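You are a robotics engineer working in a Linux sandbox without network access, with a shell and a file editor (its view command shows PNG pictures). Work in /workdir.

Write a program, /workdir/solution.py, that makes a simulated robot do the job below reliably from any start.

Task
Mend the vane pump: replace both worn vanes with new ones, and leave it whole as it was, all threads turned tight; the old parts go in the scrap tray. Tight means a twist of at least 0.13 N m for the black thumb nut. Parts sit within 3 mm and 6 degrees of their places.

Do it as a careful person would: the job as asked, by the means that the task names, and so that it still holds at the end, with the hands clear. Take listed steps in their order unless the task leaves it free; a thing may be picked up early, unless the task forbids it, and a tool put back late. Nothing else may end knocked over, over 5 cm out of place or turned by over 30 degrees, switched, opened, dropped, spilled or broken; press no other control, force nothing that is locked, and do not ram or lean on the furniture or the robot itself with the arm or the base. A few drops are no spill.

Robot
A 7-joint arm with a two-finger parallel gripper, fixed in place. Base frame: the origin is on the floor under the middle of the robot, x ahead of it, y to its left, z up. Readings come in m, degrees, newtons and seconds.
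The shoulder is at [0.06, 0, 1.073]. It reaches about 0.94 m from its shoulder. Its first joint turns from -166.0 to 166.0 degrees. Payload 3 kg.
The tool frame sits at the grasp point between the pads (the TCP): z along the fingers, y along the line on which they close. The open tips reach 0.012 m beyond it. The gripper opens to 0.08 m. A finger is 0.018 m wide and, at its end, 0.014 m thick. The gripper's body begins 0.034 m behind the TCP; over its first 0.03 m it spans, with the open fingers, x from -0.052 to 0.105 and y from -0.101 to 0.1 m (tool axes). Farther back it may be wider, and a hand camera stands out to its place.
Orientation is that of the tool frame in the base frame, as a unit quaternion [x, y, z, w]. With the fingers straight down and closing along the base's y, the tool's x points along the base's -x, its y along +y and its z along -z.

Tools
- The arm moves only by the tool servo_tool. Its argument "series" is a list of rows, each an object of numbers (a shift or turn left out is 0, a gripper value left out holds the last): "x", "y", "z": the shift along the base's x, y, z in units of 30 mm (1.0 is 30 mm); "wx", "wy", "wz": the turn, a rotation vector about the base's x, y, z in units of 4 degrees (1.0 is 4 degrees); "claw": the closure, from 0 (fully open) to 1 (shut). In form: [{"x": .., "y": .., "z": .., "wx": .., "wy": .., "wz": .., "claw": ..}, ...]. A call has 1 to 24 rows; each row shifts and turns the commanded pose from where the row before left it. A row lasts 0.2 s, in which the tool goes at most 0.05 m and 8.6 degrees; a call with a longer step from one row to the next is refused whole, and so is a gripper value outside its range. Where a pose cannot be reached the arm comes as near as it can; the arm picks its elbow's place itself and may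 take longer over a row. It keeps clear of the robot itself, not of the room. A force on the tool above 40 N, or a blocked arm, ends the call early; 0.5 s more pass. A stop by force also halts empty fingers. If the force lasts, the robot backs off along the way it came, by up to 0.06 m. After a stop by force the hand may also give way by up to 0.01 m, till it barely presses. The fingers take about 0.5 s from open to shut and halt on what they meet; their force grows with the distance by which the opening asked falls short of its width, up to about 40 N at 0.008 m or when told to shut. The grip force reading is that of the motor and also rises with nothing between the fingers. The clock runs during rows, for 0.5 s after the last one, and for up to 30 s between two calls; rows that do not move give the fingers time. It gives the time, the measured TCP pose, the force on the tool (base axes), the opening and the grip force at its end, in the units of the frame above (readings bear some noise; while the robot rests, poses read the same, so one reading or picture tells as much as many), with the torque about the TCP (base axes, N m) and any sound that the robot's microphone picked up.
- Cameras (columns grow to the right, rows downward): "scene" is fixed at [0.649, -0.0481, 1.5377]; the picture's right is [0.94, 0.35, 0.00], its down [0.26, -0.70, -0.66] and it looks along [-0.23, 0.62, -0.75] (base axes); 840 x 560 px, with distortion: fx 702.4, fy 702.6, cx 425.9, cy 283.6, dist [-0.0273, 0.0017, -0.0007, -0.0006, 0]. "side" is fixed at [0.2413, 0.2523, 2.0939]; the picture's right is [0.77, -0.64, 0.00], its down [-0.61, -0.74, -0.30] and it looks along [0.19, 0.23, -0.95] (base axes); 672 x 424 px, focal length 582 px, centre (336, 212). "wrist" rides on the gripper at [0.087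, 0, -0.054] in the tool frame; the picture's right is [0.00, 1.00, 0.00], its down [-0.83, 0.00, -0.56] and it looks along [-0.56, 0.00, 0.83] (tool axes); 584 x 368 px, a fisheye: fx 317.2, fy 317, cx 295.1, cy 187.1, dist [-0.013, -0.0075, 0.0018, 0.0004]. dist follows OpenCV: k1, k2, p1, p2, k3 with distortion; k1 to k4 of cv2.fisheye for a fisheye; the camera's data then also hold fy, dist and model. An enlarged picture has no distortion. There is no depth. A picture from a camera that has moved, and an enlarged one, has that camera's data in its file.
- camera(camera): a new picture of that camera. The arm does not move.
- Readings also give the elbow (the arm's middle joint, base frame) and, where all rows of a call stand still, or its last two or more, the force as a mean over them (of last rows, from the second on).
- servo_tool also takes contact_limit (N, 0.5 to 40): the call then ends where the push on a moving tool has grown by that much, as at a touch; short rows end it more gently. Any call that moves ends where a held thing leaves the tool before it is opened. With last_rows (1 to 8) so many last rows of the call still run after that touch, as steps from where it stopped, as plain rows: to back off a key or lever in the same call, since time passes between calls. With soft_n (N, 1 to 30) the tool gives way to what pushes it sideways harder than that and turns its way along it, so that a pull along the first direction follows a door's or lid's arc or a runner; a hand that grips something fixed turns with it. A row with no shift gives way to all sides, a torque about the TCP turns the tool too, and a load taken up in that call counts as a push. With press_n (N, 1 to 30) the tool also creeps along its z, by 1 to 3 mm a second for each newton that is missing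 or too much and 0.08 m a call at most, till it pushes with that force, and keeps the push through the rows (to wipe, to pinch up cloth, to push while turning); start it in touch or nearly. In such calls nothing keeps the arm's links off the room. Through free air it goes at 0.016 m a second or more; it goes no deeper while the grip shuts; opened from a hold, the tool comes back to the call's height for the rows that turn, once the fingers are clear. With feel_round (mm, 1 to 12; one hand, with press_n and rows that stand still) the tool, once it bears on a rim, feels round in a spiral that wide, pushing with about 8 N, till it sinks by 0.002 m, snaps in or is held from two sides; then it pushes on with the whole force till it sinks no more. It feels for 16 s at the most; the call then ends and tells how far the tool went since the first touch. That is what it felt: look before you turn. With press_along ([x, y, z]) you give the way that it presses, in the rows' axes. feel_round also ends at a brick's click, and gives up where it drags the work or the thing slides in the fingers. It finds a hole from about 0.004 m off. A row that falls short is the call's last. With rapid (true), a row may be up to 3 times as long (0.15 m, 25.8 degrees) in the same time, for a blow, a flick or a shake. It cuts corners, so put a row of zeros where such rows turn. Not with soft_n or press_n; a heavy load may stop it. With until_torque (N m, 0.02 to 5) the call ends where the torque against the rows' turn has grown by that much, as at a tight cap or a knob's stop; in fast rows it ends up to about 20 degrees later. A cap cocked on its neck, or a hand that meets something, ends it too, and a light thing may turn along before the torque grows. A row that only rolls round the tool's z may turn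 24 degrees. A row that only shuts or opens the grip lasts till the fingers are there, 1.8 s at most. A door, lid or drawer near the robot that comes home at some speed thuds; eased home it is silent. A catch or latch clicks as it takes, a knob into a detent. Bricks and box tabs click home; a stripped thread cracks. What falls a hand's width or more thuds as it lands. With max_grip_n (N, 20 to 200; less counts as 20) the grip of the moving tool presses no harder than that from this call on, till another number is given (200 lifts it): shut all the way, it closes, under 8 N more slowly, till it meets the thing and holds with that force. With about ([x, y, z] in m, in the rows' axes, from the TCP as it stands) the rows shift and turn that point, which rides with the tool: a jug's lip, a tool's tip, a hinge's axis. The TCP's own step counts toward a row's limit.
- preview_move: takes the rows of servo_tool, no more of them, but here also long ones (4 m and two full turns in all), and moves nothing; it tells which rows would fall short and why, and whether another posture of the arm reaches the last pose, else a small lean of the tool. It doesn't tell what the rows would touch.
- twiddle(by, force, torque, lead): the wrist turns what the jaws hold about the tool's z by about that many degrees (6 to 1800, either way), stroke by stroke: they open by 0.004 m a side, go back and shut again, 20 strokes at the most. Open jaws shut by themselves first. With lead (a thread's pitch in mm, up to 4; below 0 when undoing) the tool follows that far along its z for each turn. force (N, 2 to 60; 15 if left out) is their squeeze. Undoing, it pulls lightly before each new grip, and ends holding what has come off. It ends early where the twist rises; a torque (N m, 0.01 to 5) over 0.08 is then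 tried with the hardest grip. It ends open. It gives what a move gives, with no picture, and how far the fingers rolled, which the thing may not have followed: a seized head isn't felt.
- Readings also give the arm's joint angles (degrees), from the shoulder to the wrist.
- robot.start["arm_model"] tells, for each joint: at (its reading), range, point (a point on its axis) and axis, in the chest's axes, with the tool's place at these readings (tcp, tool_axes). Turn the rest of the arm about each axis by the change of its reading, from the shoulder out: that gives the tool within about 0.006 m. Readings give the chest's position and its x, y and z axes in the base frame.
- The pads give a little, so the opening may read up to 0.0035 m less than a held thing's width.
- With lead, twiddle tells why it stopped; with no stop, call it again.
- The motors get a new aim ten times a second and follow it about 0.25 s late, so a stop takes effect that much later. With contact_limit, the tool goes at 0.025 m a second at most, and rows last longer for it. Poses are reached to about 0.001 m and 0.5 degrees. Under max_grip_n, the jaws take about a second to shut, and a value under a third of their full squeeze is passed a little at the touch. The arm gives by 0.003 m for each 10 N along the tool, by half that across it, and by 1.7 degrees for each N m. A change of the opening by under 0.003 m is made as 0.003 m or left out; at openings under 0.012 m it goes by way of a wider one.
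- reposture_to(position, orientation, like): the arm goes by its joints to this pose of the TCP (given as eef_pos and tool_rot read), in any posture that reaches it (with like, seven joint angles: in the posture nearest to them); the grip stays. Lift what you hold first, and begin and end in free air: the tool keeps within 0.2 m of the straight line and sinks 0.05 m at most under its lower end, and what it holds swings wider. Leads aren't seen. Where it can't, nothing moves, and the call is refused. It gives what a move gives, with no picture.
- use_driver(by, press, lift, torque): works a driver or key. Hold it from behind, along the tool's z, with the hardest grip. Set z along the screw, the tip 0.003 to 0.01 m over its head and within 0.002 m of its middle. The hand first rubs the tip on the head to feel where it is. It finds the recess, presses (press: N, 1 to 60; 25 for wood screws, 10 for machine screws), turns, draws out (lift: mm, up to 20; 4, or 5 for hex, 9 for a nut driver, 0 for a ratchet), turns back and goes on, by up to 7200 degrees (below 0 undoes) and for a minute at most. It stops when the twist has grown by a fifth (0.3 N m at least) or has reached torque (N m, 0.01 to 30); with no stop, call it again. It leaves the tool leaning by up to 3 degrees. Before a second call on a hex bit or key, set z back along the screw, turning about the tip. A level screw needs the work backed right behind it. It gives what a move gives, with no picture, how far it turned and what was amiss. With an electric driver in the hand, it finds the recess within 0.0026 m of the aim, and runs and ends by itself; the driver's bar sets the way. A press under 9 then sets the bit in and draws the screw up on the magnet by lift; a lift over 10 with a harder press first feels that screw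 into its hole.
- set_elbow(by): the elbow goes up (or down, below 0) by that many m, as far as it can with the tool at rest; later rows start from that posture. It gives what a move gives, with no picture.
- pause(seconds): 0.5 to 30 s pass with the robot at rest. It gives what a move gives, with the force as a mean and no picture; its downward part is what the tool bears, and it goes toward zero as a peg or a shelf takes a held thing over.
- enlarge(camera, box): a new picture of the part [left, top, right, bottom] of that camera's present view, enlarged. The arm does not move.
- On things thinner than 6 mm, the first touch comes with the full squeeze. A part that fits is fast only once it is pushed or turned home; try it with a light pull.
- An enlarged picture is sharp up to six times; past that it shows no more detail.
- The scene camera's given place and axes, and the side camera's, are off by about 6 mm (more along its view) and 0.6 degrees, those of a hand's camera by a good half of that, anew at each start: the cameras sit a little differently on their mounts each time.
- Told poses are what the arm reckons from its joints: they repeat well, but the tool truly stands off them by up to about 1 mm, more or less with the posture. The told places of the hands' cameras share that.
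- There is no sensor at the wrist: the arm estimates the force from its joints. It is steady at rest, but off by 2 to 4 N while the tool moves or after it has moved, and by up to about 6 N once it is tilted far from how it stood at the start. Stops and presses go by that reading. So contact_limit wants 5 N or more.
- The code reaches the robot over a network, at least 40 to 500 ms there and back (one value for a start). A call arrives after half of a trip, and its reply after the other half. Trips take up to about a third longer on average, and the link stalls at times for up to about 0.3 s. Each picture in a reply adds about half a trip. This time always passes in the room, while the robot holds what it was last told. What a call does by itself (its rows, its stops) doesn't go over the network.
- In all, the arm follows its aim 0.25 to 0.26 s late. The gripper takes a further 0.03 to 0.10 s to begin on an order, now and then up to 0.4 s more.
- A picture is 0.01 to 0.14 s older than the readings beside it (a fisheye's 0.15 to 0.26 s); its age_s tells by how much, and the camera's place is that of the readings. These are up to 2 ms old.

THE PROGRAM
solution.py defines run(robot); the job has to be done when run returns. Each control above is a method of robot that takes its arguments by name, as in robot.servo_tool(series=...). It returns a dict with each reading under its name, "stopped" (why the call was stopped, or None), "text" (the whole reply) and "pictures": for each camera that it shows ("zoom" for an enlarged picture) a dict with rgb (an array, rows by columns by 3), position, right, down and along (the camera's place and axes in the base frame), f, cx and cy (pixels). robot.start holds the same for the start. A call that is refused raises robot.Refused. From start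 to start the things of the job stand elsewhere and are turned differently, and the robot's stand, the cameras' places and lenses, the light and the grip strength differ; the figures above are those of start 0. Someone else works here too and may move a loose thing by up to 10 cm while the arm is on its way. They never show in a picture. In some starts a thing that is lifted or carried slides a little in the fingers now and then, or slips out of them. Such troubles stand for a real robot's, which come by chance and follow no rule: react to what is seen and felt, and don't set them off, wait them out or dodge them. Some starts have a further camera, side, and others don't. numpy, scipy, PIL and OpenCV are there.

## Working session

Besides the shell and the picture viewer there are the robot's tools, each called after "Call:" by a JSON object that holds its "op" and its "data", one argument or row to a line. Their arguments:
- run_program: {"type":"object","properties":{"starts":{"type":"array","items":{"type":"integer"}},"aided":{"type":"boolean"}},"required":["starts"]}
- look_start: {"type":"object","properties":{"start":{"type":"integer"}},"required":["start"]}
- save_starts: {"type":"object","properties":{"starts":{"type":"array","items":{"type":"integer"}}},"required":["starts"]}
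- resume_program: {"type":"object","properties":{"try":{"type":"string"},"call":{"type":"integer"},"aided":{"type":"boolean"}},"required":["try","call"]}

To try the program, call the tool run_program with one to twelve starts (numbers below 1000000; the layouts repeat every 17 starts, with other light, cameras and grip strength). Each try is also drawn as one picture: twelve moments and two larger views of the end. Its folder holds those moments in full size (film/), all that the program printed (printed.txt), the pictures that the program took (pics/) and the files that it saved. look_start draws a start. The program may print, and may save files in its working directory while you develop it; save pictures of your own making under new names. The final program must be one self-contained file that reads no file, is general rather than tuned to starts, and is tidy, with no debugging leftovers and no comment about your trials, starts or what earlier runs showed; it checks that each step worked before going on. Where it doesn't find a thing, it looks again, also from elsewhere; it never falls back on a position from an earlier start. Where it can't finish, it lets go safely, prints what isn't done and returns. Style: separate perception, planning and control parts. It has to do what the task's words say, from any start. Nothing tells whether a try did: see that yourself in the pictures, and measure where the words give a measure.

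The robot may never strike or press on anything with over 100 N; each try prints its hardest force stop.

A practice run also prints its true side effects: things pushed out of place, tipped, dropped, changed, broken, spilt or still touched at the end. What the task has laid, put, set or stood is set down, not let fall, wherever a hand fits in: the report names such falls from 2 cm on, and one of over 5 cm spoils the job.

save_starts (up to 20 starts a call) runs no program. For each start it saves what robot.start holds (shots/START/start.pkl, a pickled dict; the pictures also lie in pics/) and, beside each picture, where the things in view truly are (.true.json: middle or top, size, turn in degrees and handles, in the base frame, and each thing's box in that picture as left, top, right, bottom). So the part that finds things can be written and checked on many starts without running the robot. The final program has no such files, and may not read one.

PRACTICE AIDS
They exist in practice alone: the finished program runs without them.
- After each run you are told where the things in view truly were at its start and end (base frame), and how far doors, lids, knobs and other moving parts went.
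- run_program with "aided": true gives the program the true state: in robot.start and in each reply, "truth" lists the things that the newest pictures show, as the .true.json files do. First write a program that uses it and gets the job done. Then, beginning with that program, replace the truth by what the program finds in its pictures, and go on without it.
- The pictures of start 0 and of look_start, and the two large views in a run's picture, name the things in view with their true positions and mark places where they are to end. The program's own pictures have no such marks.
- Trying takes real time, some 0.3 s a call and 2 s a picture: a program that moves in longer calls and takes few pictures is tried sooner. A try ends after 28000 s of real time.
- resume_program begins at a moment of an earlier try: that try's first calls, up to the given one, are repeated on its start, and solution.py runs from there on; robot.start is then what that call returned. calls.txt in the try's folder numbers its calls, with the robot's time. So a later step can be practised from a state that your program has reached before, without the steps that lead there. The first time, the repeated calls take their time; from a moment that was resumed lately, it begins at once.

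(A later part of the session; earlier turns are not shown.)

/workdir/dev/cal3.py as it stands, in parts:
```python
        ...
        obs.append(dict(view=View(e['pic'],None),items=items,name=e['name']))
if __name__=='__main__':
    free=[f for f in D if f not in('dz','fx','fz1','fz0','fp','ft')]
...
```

Call:
{"op": "run_program", "data": {
  "starts": [0,2,1,4,10,11,13,17],
  "aided": true
}}

```text
start 0: the program ran to its end; ended at 1400 s after 727 calls; force stops 6, the hardest at 59 N; side effects: none; picture: runs/010_start0/film.png
truly, at the start (base frame, m): stator ring middle [0.477, 0.548, 0.771], turned -45.0 degrees; end cover middle [0.477, 0.548, 0.795], turned -45.0 degrees; oil baffle middle [0.477, 0.548, 0.801], turned -45.0 degrees; new vane middle [0.72, 0.404, 0.759], turned -45.0 degrees; new vane middle [0.757, 0.367, 0.759], turned -45.0 degrees; black thumb nut middle [0.447, 0.578, 0.808], turned -45.0 degrees; black thumb nut middle [0.507, 0.518, 0.808], turned -45.0 degrees; scrap tray top [0.322, 0.787, 0.744], turned -13.0 degrees
truly, at the end (base frame, m): stator ring middle [0.477, 0.548, 0.771], turned -45.0 degrees; end cover middle [0.477, 0.548, 0.795], turned -45.0 degrees; oil baffle middle [0.477, 0.549, 0.801], turned -45.0 degrees; new vane middle [0.72, 0.404, 0.759], turned -45.0 degrees; new vane middle [0.757, 0.367, 0.759], turned -45.0 degrees; black thumb nut middle [0.447, 0.578, 0.808], turned -178.0 degrees; black thumb nut middle [0.507, 0.518, 0.808], turned -179.0 degrees; scrap tray top [0.322, 0.787, 0.744], turned -13.0 degrees
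finished

start 2: the program ran to its end; ended at 1489 s after 764 calls; force stops 5, the hardest at 60 N; side effects: none; picture: runs/010_start2/film.png
truly, at the start (base frame, m): stator ring middle [0.548, 0.477, 0.771], turned -45.0 degrees; end cover middle [0.548, 0.477, 0.795], turned -45.0 degrees; oil baffle middle [0.548, 0.477, 0.801], turned -45.0 degrees; new vane middle [0.791, 0.333, 0.759], turned -45.0 degrees; new vane middle [0.828, 0.296, 0.759], turned -45.0 degrees; black thumb nut middle [0.518, 0.507, 0.808], turned -45.0 degrees; black thumb nut middle [0.578, 0.448, 0.808], turned -45.0 degrees; scrap tray top [0.299, 0.649, 0.744], turned -25.0 degrees; scrap tray middle [0.299, 0.649, 0.752], turned -25.0 degrees
truly, at the end (base frame, m): stator ring middle [0.548, 0.478, 0.771], turned -45.0 degrees; end cover middle [0.548, 0.478, 0.795], turned -45.0 degrees; oil baffle middle [0.548, 0.478, 0.801], turned -45.0 degrees; new vane middle [0.791, 0.333, 0.759], turned -45.0 degrees; new vane middle [0.828, 0.296, 0.759], turned -45.0 degrees; black thumb nut middle [0.518, 0.507, 0.808], turned -171.0 degrees; black thumb nut middle [0.578, 0.448, 0.808], turned -177.0 degrees; scrap tray top [0.299, 0.649, 0.744], turned -25.0 degrees; vane pump leaflet middle [0.751, 0.649, 0.873], turned -59.0 degrees
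finished

start 1: the program ran to its end; ended at 223 s after 86 calls; force stops 0; side effects: none; picture: runs/010_start1/film.png
truly, at the start (base frame, m): stator ring middle [0.477, 0.477, 0.771], turned -45.0 degrees; end cover middle [0.477, 0.477, 0.795], turned -45.0 degrees; oil baffle middle [0.477, 0.477, 0.801], turned -45.0 degrees; new vane middle [0.72, 0.333, 0.759], turned -45.0 degrees; new vane middle [0.757, 0.296, 0.759], turned -45.0 degrees; black thumb nut middle [0.448, 0.507, 0.808], turned -45.0 degrees; black thumb nut middle [0.507, 0.448, 0.808], turned -45.0 degrees; scrap tray top [0.341, 0.581, 0.744], turned -35.0 degrees; scrap tray middle [0.341, 0.581, 0.752], turned -35.0 degrees
truly, at the end (base frame, m): stator ring middle [0.477, 0.477, 0.771], turned -45.0 degrees; end cover middle [0.477, 0.477, 0.795], turned -45.0 degrees; oil baffle middle [0.477, 0.478, 0.801], turned -45.0 degrees; new vane middle [0.72, 0.333, 0.759], turned -45.0 degrees; new vane middle [0.757, 0.296, 0.759], turned -45.0 degrees; black thumb nut middle [0.625, 0.358, 0.752], turned 66.0 degrees; black thumb nut middle [0.582, 0.399, 0.752], turned 67.0 degrees; scrap tray top [0.341, 0.581, 0.744], turned -35.0 degrees; scrap tray middle [0.341, 0.581, 0.752], turned -35.0 degrees; vane pump leaflet middle [0.615, 0.776, 0.873], turned -42.0 degrees
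ABORT stopped in row 7: the held thing left the tool; the commanded pose is now the measured one

start 4: the program ran to its end; ended at 491 s after 237 calls; force stops 0; side effects: none; picture: runs/010_start4/film.png
truly, at the start (base frame, m): stator ring middle [0.477, 0.548, 0.771], turned -45.0 degrees; end cover middle [0.477, 0.548, 0.795], turned -45.0 degrees; oil baffle middle [0.477, 0.548, 0.801], turned -45.0 degrees; new vane middle [0.72, 0.404, 0.759], turned -45.0 degrees; new vane middle [0.757, 0.367, 0.759], turned -45.0 degrees; black thumb nut middle [0.447, 0.578, 0.808], turned -45.0 degrees; black thumb nut middle [0.507, 0.518, 0.808], turned -45.0 degrees; scrap tray top [0.324, 0.739, 0.744], turned -39.0 degrees; scrap tray middle [0.324, 0.739, 0.752], turned -39.0 degrees
truly, at the end (base frame, m): stator ring middle [0.563, 0.364, 0.755], turned -45.0 degrees; end cover middle [0.441, 0.371, 0.749], turned -45.0 degrees; oil baffle middle [0.357, 0.456, 0.747], turned -45.0 degrees; new vane middle [0.72, 0.404, 0.759], turned -45.0 degrees; new vane middle [0.757, 0.367, 0.759], turned -45.0 degrees; black thumb nut middle [0.625, 0.428, 0.752], turned 64.0 degrees; black thumb nut middle [0.582, 0.471, 0.752], turned 63.0 degrees; worn vane middle [0.46, 0.549, 0.771], turned -45.0 degrees; worn vane middle [0.478, 0.531, 0.771], turned -45.0 degrees; scrap tray top [0.324, 0.739, 0.744], turned -39.0 degrees; vane pump leaflet middle [0.674, 0.75, 0.873], turned -45.0 degrees
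ABORT stopped in row 3: the held thing left the tool; the commanded pose is now the measured one

start 10: the program ran to its end; ended at 499 s after 251 calls; force stops 0; side effects: none; picture: runs/010_start10/film.png
truly, at the start (base frame, m): stator ring middle [0.513, 0.513, 0.771], turned -45.0 degrees; end cover middle [0.513, 0.513, 0.795], turned -45.0 degrees; oil baffle middle [0.513, 0.513, 0.801], turned -45.0 degrees; new vane middle [0.756, 0.368, 0.759], turned -45.0 degrees; new vane middle [0.793, 0.332, 0.759], turned -45.0 degrees; black thumb nut middle [0.483, 0.542, 0.808], turned -45.0 degrees; black thumb nut middle [0.542, 0.483, 0.808], turned -45.0 degrees; scrap tray top [0.384, 0.693, 0.744], turned -61.0 degrees
truly, at the end (base frame, m): stator ring middle [0.513, 0.513, 0.771], turned -45.0 degrees; end cover middle [0.549, 0.286, 0.749], turned -48.0 degrees; oil baffle middle [0.393, 0.421, 0.747], turned -45.0 degrees; new vane middle [0.756, 0.368, 0.759], turned -45.0 degrees; new vane middle [0.793, 0.332, 0.759], turned -45.0 degrees; black thumb nut middle [0.661, 0.392, 0.752], turned -19.0 degrees; black thumb nut middle [0.619, 0.434, 0.752], turned 62.0 degrees; worn vane middle [0.496, 0.514, 0.771], turned -45.0 degrees; worn vane middle [0.513, 0.495, 0.771], turned -45.0 degrees; scrap tray top [0.384, 0.693, 0.744], turned -61.0 degrees; scrap tray middle [0.384, 0.693, 0.752], turned -61.0 degrees
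ABORT missed

start 11: the program ran to its end; ended at 1105 s after 661 calls; force stops 4, the hardest at 52 N; side effects: none; picture: runs/010_start11/film.png
truly, at the start (base frame, m): stator ring middle [0.477, 0.477, 0.771], turned -45.0 degrees; end cover middle [0.477, 0.477, 0.795], turned -45.0 degrees; oil baffle middle [0.477, 0.477, 0.801], turned -45.0 degrees; new vane middle [0.721, 0.333, 0.759], turned -45.0 degrees; new vane middle [0.757, 0.296, 0.759], turned -45.0 degrees; black thumb nut middle [0.448, 0.507, 0.808], turned -45.0 degrees; black thumb nut middle [0.507, 0.448, 0.808], turned -45.0 degrees; scrap tray top [0.275, 0.663, 0.744], turned -33.0 degrees
truly, at the end (base frame, m): stator ring middle [0.477, 0.477, 0.771], turned -45.0 degrees; end cover middle [0.477, 0.477, 0.795], turned -45.0 degrees; oil baffle middle [0.477, 0.478, 0.801], turned -45.0 degrees; new vane middle [0.721, 0.333, 0.759], turned -45.0 degrees; new vane middle [0.757, 0.296, 0.759], turned -45.0 degrees; black thumb nut middle [0.448, 0.507, 0.81], turned 147.0 degrees; black thumb nut middle [0.507, 0.448, 0.808], turned -164.0 degrees; scrap tray top [0.275, 0.663, 0.744], turned -33.0 degrees; vane pump leaflet middle [0.622, 0.716, 0.873], turned -43.0 degrees
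finished

start 13: the program ran to its end; ended at 659 s after 294 calls; force stops 0; side effects: vp baffle is still touched; picture: runs/010_start13/film.png
truly, at the start (base frame, m): stator ring middle [0.513, 0.513, 0.771], turned -45.0 degrees; end cover middle [0.513, 0.513, 0.795], turned -45.0 degrees; oil baffle middle [0.513, 0.513, 0.801], turned -45.0 degrees; new vane middle [0.756, 0.369, 0.759], turned -45.0 degrees; new vane middle [0.793, 0.332, 0.759], turned -45.0 degrees; black thumb nut middle [0.483, 0.542, 0.808], turned -45.0 degrees; black thumb nut middle [0.542, 0.483, 0.808], turned -45.0 degrees; scrap tray top [0.311, 0.638, 0.744], turned -82.0 degrees
truly, at the end (base frame, m): stator ring middle [0.513, 0.513, 0.771], turned -45.0 degrees; end cover middle [0.513, 0.513, 0.795], turned -45.0 degrees; oil baffle middle [0.513, 0.512, 0.802], turned -44.0 degrees; new vane middle [0.756, 0.369, 0.759], turned -45.0 degrees; new vane middle [0.793, 0.332, 0.759], turned -45.0 degrees; black thumb nut middle [0.661, 0.393, 0.752], turned 63.0 degrees; black thumb nut middle [0.618, 0.435, 0.752], turned 63.0 degrees; scrap tray top [0.311, 0.638, 0.744], turned -82.0 degrees; scrap tray middle [0.311, 0.638, 0.752], turned -82.0 degrees; vane pump leaflet middle [0.634, 0.838, 0.873], turned -44.0 degrees
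ABORT stopped in row 4: the force on the tool changed by as much as was asked; the commanded pose now lies on the row's line, as far along as the tool got

start 17: the program ran to its end; ended at 1312 s after 716 calls; force stops 3, the hardest at 51 N; side effects: none; picture: runs/010_start17/film.png
truly, at the start (base frame, m): stator ring middle [0.477, 0.548, 0.771], turned -45.0 degrees; end cover middle [0.477, 0.548, 0.795], turned -45.0 degrees; oil baffle middle [0.477, 0.548, 0.801], turned -45.0 degrees; new vane middle [0.72, 0.404, 0.759], turned -45.0 degrees; new vane middle [0.757, 0.367, 0.759], turned -45.0 degrees; black thumb nut middle [0.447, 0.578, 0.808], turned -45.0 degrees; black thumb nut middle [0.507, 0.518, 0.808], turned -45.0 degrees; scrap tray top [0.322, 0.787, 0.744], turned -13.0 degrees
truly, at the end (base frame, m): stator ring middle [0.477, 0.548, 0.771], turned -45.0 degrees; end cover middle [0.477, 0.548, 0.795], turned -45.0 degrees; oil baffle middle [0.477, 0.548, 0.801], turned -45.0 degrees; new vane middle [0.72, 0.404, 0.759], turned -45.0 degrees; new vane middle [0.757, 0.367, 0.759], turned -45.0 degrees; black thumb nut middle [0.447, 0.578, 0.808], turned -178.0 degrees; black thumb nut middle [0.507, 0.518, 0.808], turned 180.0 degrees; scrap tray top [0.322, 0.787, 0.744], turned -13.0 degrees
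finished
```

```bash
cd /workdir; for s in 0 2 11 17; do echo == $s; grep "VANE\|PART\|LEAN\|refused\|HARD" runs/010_start$s/log.txt | sed 's/  */ /g' | cut -c1-150 | awk '{printf "%s |", $0} NR%3==0{print ""}'; echo; done; echo; grep -h "limit at\|sound\|crack" runs/010_start{0,2,11,17}/log.txt | sed -e 's/ q=\[[^]]*\]//' -e 's/(the readings.*//' | cut -c1-250
```

```text
== 0
 VANE 0 sweep 0.96 [ 25.25 -12.1 71.6 ] t 13.699999999999989 | VANE 1 feel -1.24 [ 24.26 -12.24 42.6 ] t 11.599999999999966 | VANE 2 sweep -0.88 [ 25.11 -11.82 66.7 ] t 2.2000000000000455 |
 VANE 3 feel 1.25 [ 25.89 -11.74 42.7 ] t 9.600000000000023 | VANE 4 sweep -1.23 [ 24.83 -12.24 66.9 ] t 2.2999999999999545 | VANE 5 feel 0.83 [ 27.16 -11.6 42.7 ] t 8.899999999999977 |
 VANE 6 sweep 0.83 [ 25.68 -11.96 70.9 ] t 13.699999999999989 | VANE 7 feel 0.65 [ 24.97 -11.53 42.5 ] t 6.899999999999977 | VANE 8 sweep -0.88 [ 25.11 -12.1 65.8 ] t 2.1999999999999886 |
 VANE 9 feel 1.07 [ 25.68 -11.67 42.4 ] t 9.100000000000023 | PART ring -1.4 -0.5 0 [-0.56 -0.29 38.2 ] t 5.199999999999989 | PART ring 0.6 -0.4 0 [-0.28 0.13 38.1 ] t 8.199999999999989 |
 PART ring -1.3 -0.4 1 [-0.49 -0.22 38.2 ] t 13.600000000000023 | PART ring -1.4 0.6 0 [-0.7 -0.29 37.9 ] t 10.600000000000023 | PART cover -1.4 0.8 0 [-0.35 -0.22 60.2 ] t 5.600000000000023 |
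 PART cover 0.3 -0.7 0 [-0.28 -0.29 60.3 ] t 3.199999999999932 | PART cover 0.3 0.5 0 [-0.77 -0.08 60. ] t 6.7999999999999545 | PART cover -0.7 -1.8 0 [-0.84 -0.01 60.3 ] t 7.2000000000000455 |
 PART baffle 0.4 0.6 0 [ 0.64 0.06 69.1 ] t 5.199999999999932 | PART baffle -0.0 -0.1 0 [ 0.15 0.28 68.7 ] t 2.800000000000068 | PART baffle 0.0 -0.8 0 [-0.2 -0.36 68.9 ] t 2.2999999999999545 |
 PART baffle -0.6 0.1 0 [ 0.01 0.13 68.7 ] t 2.3999999999999773 | HARD [0.14, 0.22, 0.17, 0.14, 0.09, 0.18, 0.1, 0.09, 0.1, 0.01, 0.04, 0.04, 0.12, 0.11] | LEAN -25 [190.36 -70.15 15. ] |
 LEAN -35 [189.72 -69.23 14.9 ] | LEAN -45 [190.71 -69.66 32.9 ] | LEAN -55 [190.01 -69.66 49.3 ] |
 LEAN 45 [189.72 -69.8 14.7 ] | LEAN 60 [190.36 -69.87 22.2 ] | LEAN 75 [190.29 -69.8 38.3 ] |

== 2
 VANE 0 sweep 1.06 [ 25.94 -11.53 71.4 ] t 14.199999999999989 | VANE 1 feel -0.72 [ 25.94 -11.53 42.9 ] t 11.600000000000023 | VANE 2 sweep -0.99 [ 25.38 -12.66 72. ] t 14.0 |
 VANE 3 feel -0.96 [ 25.87 -11.46 66.7 ] t 2.1000000000000227 | VANE 4 sweep 0.68 [ 26.01 -11.74 70.9 ] t 13.900000000000034 | VANE 5 feel 1.04 [ 25.09 -11.11 42.9 ] t 7.699999999999989 |
 VANE 6 sweep -1.02 [ 25.31 -12.45 71.8 ] t 14.199999999999989 | VANE 7 feel -1.19 [ 25.59 -11.89 66.9 ] t 2.3999999999999773 | VANE 8 sweep 0.71 [ 25.52 -11.67 71.3 ] t 14.0 |
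 VANE 9 feel -0.62 [ 24.67 -11.67 66.4 ] t 2.1000000000000227 | PART ring 0.2 -0.4 0 [ 0.28 0.28 37.8 ] t 8.799999999999955 | PART ring 0.4 -0.1 0 [ 0.42 0.42 37.7 ] t 5.0 |
 PART ring -0.3 0.5 1 [ 0.28 0.13 37.6 ] t 14.699999999999932 | PART ring 0.1 0.2 0 [ 0.56 -0.01 37.4 ] t 10.199999999999932 | PART cover -0.7 0.4 0 [-0.22 -0.36 59.4 ] t 20.600000000000023 |
 PART cover -0.6 -0.3 0 [-0.01 0.13 60.2 ] t 3.1000000000000227 | PART cover -0.3 -0.5 4 [-0.08 0.06 59.6 ] t 29.0 | PART cover -1.3 1.1 0 [-0.5 0.21 60.3 ] t 3.2000000000000455 |
 PART baffle -2.2 1.1 0 [ 0.35 0.21 68.4 ] t 7.0 | PART baffle 0.7 0.7 0 [ 0.49 0.63 68.3 ] t 2.7999999999999545 | PART baffle -1.5 -0.2 0 [ 0.06 0.06 68.5 ] t 2.5 |
 PART baffle -0.8 -0.9 0 [-0.15 -0.15 68.4 ] t 3.0 | HARD [0.15, 0.15, 0.06, 0.19, 0.17, 0.12, 0.19, 0.2, 0.16, 0.03, 0.21, 0.17, 0.21, 0.06] | LEAN -25 [-35.08 -81.61 78.8 ] |
 LEAN -35 [189.92 -69.3 15.5 ] | LEAN -45 [190.35 -69.73 32.7 ] | LEAN -55 [190.35 -69.87 50.6 ] |
 LEAN 45 [190.77 -70.29 15.2 ] | LEAN 60 [188.93 -69.59 22.8 ] | LEAN 75 [189.85 -70.22 38.9 ] |

== 11
 VANE 0 sweep 0.83 [ 25.39 -11.95 70.8 ] t 12.5 | VANE 1 feel 1.12 [ 24.54 -11.38 42.5 ] t 7.2999999999999545 | VANE 2 sweep -1.2 [ 25.31 -12.59 71.6 ] t 12.400000000000034 |
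 VANE 3 feel -0.96 [ 25.17 -12.16 66.5 ] t 2.0 | VANE 4 sweep 0.92 [ 25.31 -11.88 71.4 ] t 12.5 | VANE 5 feel 0.75 [ 25.46 -11.31 42.9 ] t 6.7000000000000455 |
 VANE 6 sweep -1.17 [ 25.24 -12.51 71.8 ] t 12.400000000000034 | VANE 7 feel 1.18 [ 27.29 -11.45 43.1 ] t 8.099999999999966 | VANE 8 sweep 0.68 [ 25.24 -11.95 71.7 ] t 12.5 |
 VANE 9 feel 1.13 [ 26.23 -11.52 43.1 ] t 8.199999999999989 | PART ring 0.6 2.1 1 [-2.26 -0.14 35. ] t 28.0 | PART ring -1.2 -0.3 0 [-1.7 -0.14 35.2 ] t 7.199999999999989 |
 PART ring 0.3 0.2 1 [-1.98 -0.14 35. ] t 14.600000000000023 | PART ring 0.4 -0.1 1 [-1.56 0.14 34.5 ] t 14.799999999999955 | PART cover -0.7 0.9 0 [ 0.64 0.07 59.6 ] t 7.2999999999999545 |
 PART cover 0.8 0.2 0 [ 0.57 -0.28 59.4 ] t 5.099999999999909 | PART cover -0.7 0.7 0 [ 0.35 -0.21 59. ] t 5.600000000000023 | PART cover -0.4 -0.7 0 [ 0.35 -0.21 58.9 ] t 2.6000000000000227 |
 PART baffle -0.5 -0.3 0 [-0.14 -0.14 69.1 ] t 2.400000000000091 | PART baffle 1.0 0.5 0 [ 0.57 0.57 69.1 ] t 2.199999999999932 | PART baffle 0.2 -0.1 0 [ 0.35 0.35 68.9 ] t 2.5 |
 PART baffle 1.4 1.3 0 [ 0.64 0.35 69.1 ] t 2.300000000000068 | HARD [-0.21, -0.22, -0.22, -0.22, -0.22, -0.22, -0.23, -0.22, -0.22, -0.22, -0.23, -0.23, -0.23, -0.23] | LEAN -25 [189.36 -69.72 14.9 ] |
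 LEAN -35 [189.43 -70.07 15.3 ] | LEAN -45 [190. -70.07 32.9 ] | LEAN -55 [190.64 -69.15 50.1 ] |
 LEAN 45 [189.58 -69.22 15. ] | LEAN 60 [189.93 -70.71 22.9 ] | LEAN 75 [189.79 -70.43 38.5 ] |

== 17
 VANE 0 sweep -0.85 [ 25.75 -12.31 72.3 ] t 13.600000000000023 | VANE 1 feel -0.74 [ 25.32 -11.74 64.5 ] t 2.1999999999999886 | VANE 2 sweep -1.23 [ 25.39 -12.66 71.9 ] t 12.900000000000034 |
 VANE 3 feel -1.17 [ 25.68 -11.53 43.3 ] t 6.899999999999977 | VANE 4 sweep 0.88 [ 25.32 -11.32 71.6 ] t 13.299999999999955 | VANE 5 feel 1.08 [ 25.68 -11.11 43.1 ] t 6.699999999999989 |
 VANE 6 sweep -1.24 [ 25.11 -11.67 67.2 ] t 2.3000000000000114 | VANE 7 feel -1.13 [ 25.04 -11.04 43.2 ] t 9.600000000000023 | VANE 8 sweep 0.99 [ 25.39 -11.53 71.8 ] t 13.0 |
 VANE 9 feel -1.19 [ 25.46 -10.9 42.9 ] t 10.300000000000011 | PART ring 0.0 0.7 0 [-0.13 0.28 37.9 ] t 8.099999999999966 | PART ring -0.6 -1.0 0 [-0.56 0.13 37.7 ] t 8.199999999999989 |
 PART ring -0.3 -0.7 0 [-0.28 0.28 37.2 ] t 8.5 | PART ring 1.1 0.9 0 [-0.13 0.28 37. ] t 9.799999999999955 | PART cover 0.2 0.2 0 [-0.13 0.7 59.9 ] t 5.300000000000068 |
 PART cover 1.0 -0.5 0 [ 0.22 0.77 59.8 ] t 6.5 | PART cover 0.8 -1.4 0 [ 0.15 0.28 59.6 ] t 6.0 | PART cover 1.7 1.1 0 [-0.13 0.13 59.8 ] t 7.7999999999999545 |
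 PART baffle 0.1 1.7 0 [ 0.79 0.91 68.8 ] t 4.899999999999977 | PART baffle 1.4 -1.5 0 [ 0.5 -0.64 68.6 ] t 2.5 | PART baffle -0.6 -0.6 0 [ 0.43 -0.57 68.6 ] t 2.1000000000000227 |
 PART baffle -0.2 -0.3 0 [ 0.15 0.42 68.4 ] t 2.7000000000000455 | HARD [-0.12, 0.0, -0.06, -0.02, -0.04, -0.05, -0.05, -0.07, -0.09, -0.04, -0.08, -0.08, -0.1, -0.06] | LEAN -25 [190.01 -70.08 14.9 ] |
 LEAN -35 [191.07 -70.01 14.9 ] | LEAN -45 [191. -70.08 32.4 ] | LEAN -55 [190.29 -69.37 49.8 ] |
 LEAN 45 [190.79 -69.3 14.7 ] | LEAN 60 [190.93 -69.87 22.4 ] | LEAN 75 [190.22 -70.15 38.1 ] |


  #336 servo_ t=725.7 p=[521.7, 518.5, 818.8] h=26.3 F=[0.9, 5.0, -1.8] T=[0.0, 0.01, 0.23] gap=31.3 g=1.6 {'max_grip_n': 25} stopped in row 11: the force on the tool passed its limit at 54 N 
  #337 servo_ t=727.4 p=[515.7, 521.7, 821.8] h=52.1 F=[-5.6, 2.0, 2.9] T=[0.14, 0.12, 0.2] gap=31.5 g=2.6  stopped in row 5: the force on the tool passed its limit at 49 N 
  #544 servo_ t=1095.5 p=[433.7, 568.6, 817.9] h=11.8 F=[-2.6, -1.0, 5.0] T=[-0.06, 0.12, 0.07] gap=31.3 g=0.8 {'max_grip_n': 25} stopped in row 11: the force on the tool passed its limit at 46 N 
  #545 servo_ t=1097.0 p=[429.6, 566.3, 819.7] h=27.1 F=[0.7, 0.3, 2.7] T=[0.08, 0.07, 0.14] gap=30.9 g=0.1  stopped in row 4: the force on the tool passed its limit at 40 N 
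  #681 repost t=1284.4 p=[449.9, 551.2, 828.5] h=123.0 F=[3.1, -3.2, 3.4] T=[0.07, -0.27, 0.24] gap=35.9 g=0.5  stopped: the force on the tool passed its limit at 59 N 
  #683 repost t=1286.8 p=[458.0, 537.5, 826.8] h=139.3 F=[0.3, 1.4, 2.5] T=[0.01, -0.04, 0.36] gap=35.7 g=0.1  stopped: the force on the tool passed its limit at 57 N 
  #385 servo_ t=841.9 p=[588.1, 446.8, 818.2] h=22.8 F=[-0.2, 3.9, 0.3] T=[-0.22, -0.26, -0.12] gap=31.4 g=1.3 {'max_grip_n': 25} stopped in row 11: the force on the tool passed its limit at 46 N 
  #386 servo_ t=843.8 p=[594.6, 455.4, 821.4] h=48.2 F=[-0.1, 1.1, 0.3] T=[0.1, -0.38, -0.11] gap=30.3 g=0.1  stopped in row 5: the force on the tool passed its limit at 54 N 
  #551 servo_ t=1138.3 p=[506.7, 501.1, 820.1] h=12.1 F=[1.8, 1.0, 2.8] T=[-0.03, -0.1, -0.04] gap=30.7 g=0.1 {'max_grip_n': 25} stopped in row 11: the force on the tool passed its limit at 50 N 
  #719 repost t=1378.3 p=[434.0, 477.1, 825.7] h=121.8 F=[-0.3, -1.5, 0.5] T=[0.2, -0.2, -0.08] gap=35.5 g=0.1  stopped: the force on the tool passed its limit at 40 N 
  #721 repost t=1380.8 p=[440.3, 465.4, 823.4] h=128.7 F=[-2.0, -1.3, -0.1] T=[0.17, -0.33, -0.13] gap=35.5 g=0.0  stopped: the force on the tool passed its limit at 60 N 
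  #373 servo_ t=699.1 p=[521.6, 448.0, 819.2] h=25.9 F=[2.5, 4.7, -1.7] T=[-0.11, -0.08, -0.02] gap=31.2 g=2.3 {'max_grip_n': 25} stopped in row 11: the force on the tool passed its limit at 52 N 
  #374 servo_ t=700.6 p=[524.9, 453.5, 821.1] h=48.2 F=[-0.8, 3.0, 0.1] T=[-0.11, -0.11, -0.17] gap=34.1 g=0.8  stopped in row 5: the force on the tool passed its limit at 44 N 
  #522 servo_ t=889.9 p=[444.7, 505.0, 820.3] h=-113.2 F=[0.5, 1.8, -0.3] T=[-0.31, -0.05, -0.06] gap=30.8 g=0.2 {'max_grip_n': 25} stopped in row 6: the force on the tool passed its limit at 40 N 
  #549 servo_ t=929.5 p=[440.0, 504.9, 819.7] h=-146.4 F=[-0.3, -0.8, 3.2] T=[0.01, 0.05, -0.05] gap=30.8 g=0.1 {'max_grip_n': 25} stopped in row 4: the force on the tool passed its limit at 43 N 
  #361 servo_ t=723.6 p=[521.9, 519.1, 818.3] h=26.1 F=[1.9, 4.5, -2.1] T=[-0.05, -0.31, -0.15] gap=31.4 g=1.2 {'max_grip_n': 25} stopped in row 11: the force on the tool passed its limit at 50 N 
  #362 servo_ t=725.1 p=[525.0, 524.6, 820.5] h=44.6 F=[4.1, 5.1, -2.1] T=[0.03, -0.26, -0.12] gap=31.0 g=0.4  stopped in row 4: the force on the tool passed its limit at 51 N 
  #515 servo_ t=1000.3 p=[448.3, 578.4, 820.3] h=-157.3 F=[-0.1, -0.9, 0.7] T=[0.16, -0.06, 0.04] gap=31.0 g=0.0 {'max_grip_n': 25} stopped in row 4: the force on the tool passed its limit at 40 N 
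```

```bash
cd /workdir; for s in 0 11; do echo == $s; grep -A8 "BREAK" runs/010_start$s/log.txt | grep -o "BREAK.*\|T=\[[^]]*\]" | awk -F, '/BREAK/{printf "\n%s:",$0; next}{printf "%s",$3}'; echo; grep "stroke \|TORQUE\|twiddl\|feel \[.* [89][0-9]\.\|TRUTH.*nut" runs/010_start$s/log.txt | tail -48 | sed -e 's/black thumb //g' -e 's/ q=\[[^]]*\]//' -e 's/  */ /g' | cut -c1-230; done
```

```text
== 0

BREAK: 0.06] 0.12] 0.21] 0.14] 0.12] 0.21] 0.26] 0.28]
BREAK: 0.01] 0.19] 0.18] 0.13] 0.14] 0.17] 0.1] 0.18]
BREAK2: 0.22] 0.19] 0.1] -0.01] 0.16] 0.18] 0.11] 0.17]
BREAK2: 0.19] 0.28] 0.28] 0.08] 0.14] 0.22] 0.17] 0.14]
 TRUTH [('nut', [-42.6, -0.2, 68.0], 0.0, 0), ('nut', [130.6, 20.3, 106.0], 112.0, 1)] tool [130.33 19.72 119.9 ]
 TRUTH [('nut', [189.3, 19.6, 108.0], 108.0, 0), ('nut', [130.6, 20.3, 12.0], 112.0, 0)] tool [189.8 19.79 119.5 ]
 stroke [42.36 0.06 88. ] None
 TRUTH [('nut', [189.3, 21.0, 12.0], 108.0, 0), ('nut', [42.2, -0.2, 74.0], -21.0, 0)] tool [42.36 0.06 88. ]
 stroke [42.15 -0.01 86.7 ] None
 TRUTH [('nut', [189.3, 21.0, 12.0], 108.0, 0), ('nut', [42.2, -0.2, 73.0], 74.0, 0)] tool [42.15 -0.01 86.7 ]
 stroke [41.59 -0.71 87. ] None
 TRUTH [('nut', [189.3, 21.0, 12.0], 108.0, 0), ('nut', [42.2, -0.2, 72.0], 171.0, 0)] tool [41.59 -0.71 87. ]
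 stroke [41.66 -0.08 88. ] None
 TRUTH [('nut', [189.3, 21.0, 12.0], 108.0, 0), ('nut', [42.2, -0.2, 72.0], -87.0, 0)] tool [41.66 -0.08 88. ]
 stroke [42.22 0.06 83.9 ] None
 TRUTH [('nut', [189.3, 21.0, 12.0], 108.0, 0), ('nut', [42.2, -0.2, 71.0], 4.0, 0)] tool [42.22 0.06 83.9 ]
 stroke [42.08 -0.36 84.7 ] None
 TRUTH [('nut', [189.3, 21.0, 12.0], 108.0, 0), ('nut', [42.2, -0.2, 71.0], 119.0, 0)] tool [42.08 -0.36 84.7 ]
 stroke [42.29 0.13 83.4 ] None
 TRUTH [('nut', [189.3, 21.0, 12.0], 108.0, 0), ('nut', [42.2, -0.2, 70.0], 214.0, 0)] tool [42.29 0.13 83.4 ]
 TORQUE [0.22, 0.31, 0.09, 0.25, 0.29, 0.31, 0.25, 0.19, 0.1, 0.28, 0.13, 0.24, 0.27, 0.32, 0.22, 0.22, 0.27, 0.29, 0.35, 0.39, 0.27, 0.3, 0.23, 0.3, 0.33, 0.26]
 TRUTH [('nut', [189.3, 21.0, 12.0], 108.0, 0), ('nut', [42.2, -0.2, 70.0], -47.0, 0)] tool [41.87 -0.29 83.1 ]
 TORQUE [0.16, 0.24, 0.19, 0.27, 0.24, 0.28, 0.09, 0.25, 0.16, 0.2, 0.19, 0.24, 0.17, 0.2, 0.25, 0.31, 0.16, 0.17, 0.2, 0.27, 0.15, 0.41, 0.22, 0.24, 0.13, 0.2]
 TRUTH [('nut', [189.3, 21.0, 12.0], 108.0, 0), ('nut', [42.2, -0.2, 69.0], 53.0, 0)] tool [42.08 -0.22 82.6 ]
 TORQUE [0.31, 0.21, 0.33, 0.21, 0.12, 0.17, 0.25, 0.27, 0.3, 0.16, 0.25, 0.23, 0.24, 0.17, 0.22, 0.27, 0.26, 0.43, 0.55, 0.23, 0.31, 0.39, 0.41, 0.08, 0.44, 0.34]
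 TRUTH [('nut', [189.3, 21.0, 12.0], 108.0, 0), ('nut', [42.2, -0.2, 68.0], -131.0, 0)] tool [42.01 0.13 82.3 ]
 TORQUE [0.46, 0.4, 0.38, 0.44, 0.52, 0.28, 0.38, 0.36, 0.35, 0.45, 0.31, 0.32, 0.48, 0.43, 0.25, 0.39, 0.44, 0.33, 0.31, 0.4, 0.34, 0.24, 0.47, 0.39, 0.24, 0.4]
 TRUTH [('nut', [189.3, 21.0, 12.0], 108.0, 0), ('nut', [42.2, -0.2, 68.0], -134.0, 0)] tool [41.94 -0.36 81.2 ]
 #490 twiddl t=1000.9 p=[506.9, 518.4, 822.4] h=-162.8 F=[0.6, 0.5, 0.9] T=[0.09, 0.22, 0.21] gap=33.8 g=0.1 {'by': 360, 'lead': 1, 'force': 20, 'torque': 0.25} fingers rolled: 350.0 strokes: 9
 TRUTH [('nut', [189.3, 21.0, 12.0], 108.0, 0), ('nut', [42.2, -0.2, 68.0], -134.0, 0)] tool [ 41.51 0.06 149.5 ]
 stroke [-42.21 -0.22 88.2 ] None
 TRUTH [('nut', [-41.9, 0.5, 74.0], -26.0, 0), ('nut', [42.2, -0.2, 68.0], -134.0, 0)] tool [-42.21 -0.22 88.2 ]
 stroke [-41.99 -0.43 86.8 ] None
 TRUTH [('nut', [-42.6, -0.2, 73.0], 66.0, 0), ('nut', [42.2, -0.2, 68.0], -134.0, 0)] tool [-41.99 -0.43 86.8 ]
 stroke [-42.21 -0.5 86.7 ] None
 TRUTH [('nut', [-41.9, 0.5, 72.0], 154.0, 0), ('nut', [42.2, -0.2, 68.0], -134.0, 0)] tool [-42.21 -0.5 86.7 ]
 stroke [-41.36 0.63 89.5 ] None
 TRUTH [('nut', [-42.6, -0.2, 71.0], -116.0, 0), ('nut', [42.2, -0.2, 68.0], -134.0, 0)] tool [-41.36 0.63 89.5 ]
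 stroke [-42.28 -1. 81.4 ] None
 TRUTH [('nut', [-42.6, -0.2, 71.0], -26.0, 0), ('nut', [42.2, -0.2, 68.0], -134.0, 0)] tool [-42.28 -1. 81.4 ]
 stroke [-41.57 -0.43 84.4 ] None
 TRUTH [('nut', [-42.6, -0.2, 71.0], 73.0, 0), ('nut', [42.2, -0.2, 68.0], -134.0, 0)] tool [-41.57 -0.43 84.4 ]
 stroke [-41.78 0.21 84.2 ] None
 TRUTH [('nut', [-42.6, -0.2, 70.0], 170.0, 0), ('nut', [42.2, -0.2, 68.0], -134.0, 0)] tool [-41.78 0.21 84.2 ]
 TORQUE [0.23, 0.24, 0.29, 0.21, 0.4, 0.33, 0.23, 0.26, 0.22, 0.31, 0.25, 0.27, 0.32, 0.35, 0.28, 0.28, 0.28, 0.36, 0.3, 0.25, 0.22, 0.29, 0.32, 0.37, 0.39, 0.4]
 TRUTH [('nut', [-42.6, -0.2, 70.0], -90.0, 0), ('nut', [42.2, -0.2, 68.0], -134.0, 0)] tool [-41.85 -0.01 84.1 ]
 TORQUE [0.18, 0.23, 0.29, 0.19, 0.18, 0.24, 0.28, 0.13, 0.18, 0.15, 0.25, 0.21, 0.16, 0.26, 0.11, 0.21, 0.18, 0.18, 0.26, 0.25, 0.19, 0.18, 0.25, 0.2, 0.16, 0.18]
 TRUTH [('nut', [-42.6, -0.2, 69.0], 8.0, 0), ('nut', [42.2, -0.2, 68.0], -134.0, 0)] tool [-42.42 -0.43 82.5 ]
 TORQUE [0.15, 0.22, 0.09, 0.18, 0.16, 0.17, 0.22, 0.28, 0.16, 0.21, 0.23, 0.18, 0.31, 0.35, 0.23, 0.44, 0.34, 0.31, 0.31, 0.39, 0.18, 0.36, 0.46, 0.3, 0.31, 0.43]
 TRUTH [('nut', [-42.6, -0.2, 68.0], -134.0, 0), ('nut', [42.2, -0.2, 68.0], -134.0, 0)] tool [-41.64 0.21 82.3 ]
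 TRUTH [('nut', [-42.6, -0.2, 68.0], -133.0, 0), ('nut', [42.2, -0.2, 68.0], -134.0, 0)] tool [-21.63 -17.12 88.5 ]
== 11

BREAK: -0.08] -0.01] 0.02] -0.09] -0.06] -0.03] -0.04] 0.03]
BREAK: -0.22] -0.07] -0.03] -0.14] 0.0] 0.03] 0.02] -0.03]
BREAK2: -0.34] -0.21] 0.05] -0.05] 0.13] -0.13] -0.17] -0.04]
BREAK2: -0.28] -0.12] -0.07] -0.19] -0.21] -0.22] -0.22] -0.22]
 TRUTH [('nut', [-41.7, 0.3, 68.0], 0.0, 0), ('nut', [129.4, 20.1, 107.0], 110.0, 0)] tool [129.26 19.66 119.9 ]
 TRUTH [('nut', [190.9, 20.8, 105.0], 108.0, 1), ('nut', [129.4, 20.1, 12.0], 110.0, 0)] tool [189.86 20.86 120.4 ]
 stroke [41.72 -0.28 88.2 ] None
 TRUTH [('nut', [190.2, 20.1, 12.0], 108.0, 0), ('nut', [41.7, 0.3, 74.0], -25.0, 0)] tool [41.72 -0.28 88.2 ]
 stroke [41.93 0.35 86.4 ] None
 TRUTH [('nut', [190.2, 20.1, 12.0], 108.0, 0), ('nut', [41.7, 0.3, 73.0], 69.0, 0)] tool [41.93 0.35 86.4 ]
 stroke [41.37 -0.64 82.3 ] None
 TRUTH [('nut', [190.2, 20.1, 12.0], 108.0, 0), ('nut', [41.7, 0.3, 72.0], 154.0, 0)] tool [41.37 -0.64 82.3 ]
 stroke [42.14 0.14 87.5 ] None
 TRUTH [('nut', [190.2, 20.1, 12.0], 108.0, 0), ('nut', [41.7, 0.3, 72.0], -107.0, 0)] tool [42.14 0.14 87.5 ]
 stroke [41.58 -0.56 84.4 ] None
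 TRUTH [('nut', [190.2, 20.1, 12.0], 108.0, 0), ('nut', [41.7, 0.3, 71.0], 4.0, 0)] tool [41.58 -0.56 84.4 ]
 stroke [42.14 -0.85 83.8 ] None
 TRUTH [('nut', [190.2, 20.1, 12.0], 108.0, 0), ('nut', [41.7, 0.3, 71.0], 105.0, 0)] tool [42.14 -0.85 83.8 ]
 stroke [41.86 0.14 84.3 ] None
 TRUTH [('nut', [190.2, 20.1, 12.0], 108.0, 0), ('nut', [41.7, 0.3, 70.0], 201.0, 0)] tool [41.86 0.14 84.3 ]
 TORQUE [-0.05, -0.05, -0.18, 0.07, -0.05, 0.14, 0.07, -0.13, 0.04, -0.18, -0.17, -0.19, -0.13, -0.1, -0.14, -0.07, 0.07, -0.29, -0.18, -0.01, -0.02, 0.08, -0.06, -0.02, -0.13, -0.02]
 TRUTH [('nut', [190.2, 20.1, 12.0], 108.0, 0), ('nut', [41.7, 0.3, 70.0], -56.0, 0)] tool [41.93 0.35 83.8 ]
 TORQUE [-0.15, -0.19, -0.09, -0.09, -0.03, -0.04, -0.09, 0.01, -0.21, 0.07, -0.08, 0.06, -0.12, -0.06, 0.04, -0.08, -0.16, -0.2, 0.02, -0.04, -0.1, -0.23, 0.04, -0.15, -0.14, -0.04]
 TRUTH [('nut', [190.2, 20.1, 12.0], 108.0, 0), ('nut', [41.7, 0.3, 69.0], 44.0, 0)] tool [42.14 0.14 82.6 ]
 TORQUE [-0.05, -0.17, -0.12, -0.02, -0.01, -0.08, -0.11, 0.11, -0.07, -0.15, -0.12, -0.26, -0.06, 0.09, -0.13, 0.09, 0.06, -0.01, 0.24]
 TRUTH [('nut', [190.2, 20.1, 12.0], 108.0, 0), ('nut', [41.7, 0.3, 68.0], -130.0, 0)] tool [41.72 0.14 82.4 ]
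 #487 twiddl t=835.7 p=[506.8, 448.5, 822.4] h=-103.1 F=[0.8, 0.6, -0.1] T=[-0.07, -0.07, -0.05] gap=33.0 g=0.0 {'by': 360, 'lead': 1, 'force': 20, 'torque': 0.25} fingers rolled: 12.0 strokes: 2 stopped: the twist at the wrist ro
 TRUTH [('nut', [190.2, 20.1, 12.0], 108.0, 0), ('nut', [41.7, 0.3, 68.0], -130.0, 0)] tool [ 41.86 0.28 150.5 ]
 stroke [-42. 0.14 88.1 ] None
 TRUTH [('nut', [-41.7, 0.3, 74.0], -25.0, 0), ('nut', [41.7, 0.3, 68.0], -130.0, 0)] tool [-42. 0.14 88.1 ]
 stroke [-42.07 -0.07 86.8 ] None
 TRUTH [('nut', [-41.7, 0.3, 73.0], 69.0, 0), ('nut', [41.7, 0.3, 68.0], -130.0, 0)] tool [-42.07 -0.07 86.8 ]
 stroke [-42.36 -0.21 80.4 ] None
 TRUTH [('nut', [-41.7, 0.3, 72.0], 153.0, 0), ('nut', [41.7, 0.3, 68.0], -130.0, 0)] tool [-42.36 -0.21 80.4 ]
 stroke [-43.7 -0.85 86.7 ] None
 TRUTH [('nut', [-41.7, 0.3, 72.0], 155.0, 0), ('nut', [41.7, 0.3, 68.0], -130.0, 0)] tool [-43.7 -0.85 86.7 ]
 stroke [-41.79 0.64 84. ] None
 TRUTH [('nut', [-41.7, 0.3, 72.0], 3.0, 0), ('nut', [41.7, 0.3, 68.0], -130.0, 0)] tool [-41.79 0.64 84. ]
 stroke [-41.01 0.85 79.9 ] None
 TRUTH [('nut', [-41.7, 0.3, 71.0], 93.0, 0), ('nut', [41.7, 0.3, 68.0], -130.0, 0)] tool [-41.01 0.85 79.9 ]
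 stroke [-42.5 0.07 84.3 ] None
 TRUTH [('nut', [-41.7, 0.3, 71.0], 92.0, 0), ('nut', [41.7, 0.3, 68.0], -130.0, 0)] tool [-42.5 0.07 84.3 ]
 TORQUE [0.16, -0.07, -0.02, 0.0, -0.15, -0.14, -0.04, -0.13, -0.06, -0.07, 0.0, -0.01, -0.12, -0.16, -0.16, 0.03, -0.11, -0.05, 0.0, -0.11, 0.07, -0.09, -0.2, 0.0, -0.05, -0.06]
 TRUTH [('nut', [-41.7, 0.3, 70.0], 193.0, 0), ('nut', [41.7, 0.3, 68.0], -130.0, 0)] tool [-42.14 -0.42 83.6 ]
 TRUTH [('nut', [-41.7, 0.3, 70.0], 192.0, 0), ('nut', [41.7, 0.3, 68.0], -119.0, 0)] tool [-42. -0.71 149.9 ]
```

```bash
cd /workdir; cat > dev/shots.py <<'EOF'
import sys,pickle,cv2,numpy as np,re,glob
def load(run,pat='.',ks=None):
    out=[]
    for f in sorted(glob.glob(f'/workdir/runs/{run}/shots/*.pkl')):
        k=int(f.split('/')[-1][:-4])
        if ks is not None and k not in ks: continue
        e=pickle.load(open(f,'rb'))
        if re.search(pat,e['name']):
            e['pic']['rgb']=cv2.imdecode(e['pic']['rgb'],1); e['k']=k; out.append(e)
    return out
def montage(ims,cols,size,names=None,out='/workdir/tmp/a.png'):
    R=[]
    for k,i in enumerate(ims):
        s=size/max(i.shape[:2]); i=cv2.resize(np.ascontiguousarray(i),None,fx=s,fy=s,interpolation=cv2.INTER_AREA if s<1 else cv2.INTER_CUBIC)
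        if names: cv2.putText(i,names[k],(4,14),0,.5,(0,255,255),1)
        R.append(i)
    h=max(i.shape[0] for i in R); w=max(i.shape[1] for i in R)
    R=[cv2.copyMakeBorder(i,0,h-i.shape[0],0,w-i.shape[1],cv2.BORDER_CONSTANT) for i in R]
    while len(R)%cols: R.append(np.zeros_like(R[0]))
    cv2.imwrite(out,np.vstack([np.hstack(R[k:k+cols]) for k in range(0,len(R),cols)]))
if __name__=='__main__':
    pat=sys.argv[2]; L=load(sys.argv[1],'.',[int(x) for x in pat.split(',')]) if pat[0].isdigit() else load(sys.argv[1],pat)
    montage([e['pic']['rgb'][...,::-1] for e in L],int(sys.argv[3]),int(sys.argv[4]),[f"{e['k']} {e['name']}" for e in L])
EOF
python dev/shots.py 009_start5 'vane|worn|rack|new|tray|squeezed' 6 330; grep -B6 -A3 ABORT runs/010_start13/log.txt | cut -c1-220
```

```text
  #289 servo_ t=654.8 p=[512.9, 512.4, 808.2] h=-43.5 F=[-9.2, 7.2, 4.9] T=[0.0, 0.15, -0.52] gap=45.1 g=29.7 q=[34, 45, 15, 94, -15, 43, -78] {'press_n': 8, 'feel_round': 3} the tool went since the first touch: [0.0002,
   feel [ 0.35 -0.01 68.2 ]
   PART baffle -1.8 0.1 0 [ 0.35 -0.01 68.2 ] t 19.899999999999977
  #290 picture 29 baffle_on {'camera': 'wrist', 'box': [155, 70, 435, 350]}
   TRUTH [('oil baffle', [0.0, 0.5, 61.0], 1.0, 0)] tool [ 0.35 -0.01 68.2 ]
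  #291 servo_ t=656.8 p=[513.3, 511.8, 809.0] h=-43.7 F=[0.9, 0.2, 2.4] T=[0.17, 0.23, -0.09] gap=45.1 g=30.6 q=[34, 44, 16, 94, -15, 43, -79] {'contact_limit': 15} stopped in row 4: the force on the tool changed by as m
ABORT stopped in row 4: the force on the tool changed by as much as was asked; the commanded pose now lies on the row's line, as far along as the tool got
  #292 pause t=658.5 p=[513.3, 511.9, 809.1] h=-43.7 F=[0.7, 0.1, 2.1] T=[0.17, 0.22, -0.11] gap=45.1 g=30.2 q=[34, 44, 16, 94, -15, 43, -79] {'seconds': 1} 
  #293 picture 30 abort {'camera': 'wrist'}
  #294 picture 31 abort {'camera': 'scene'}
```

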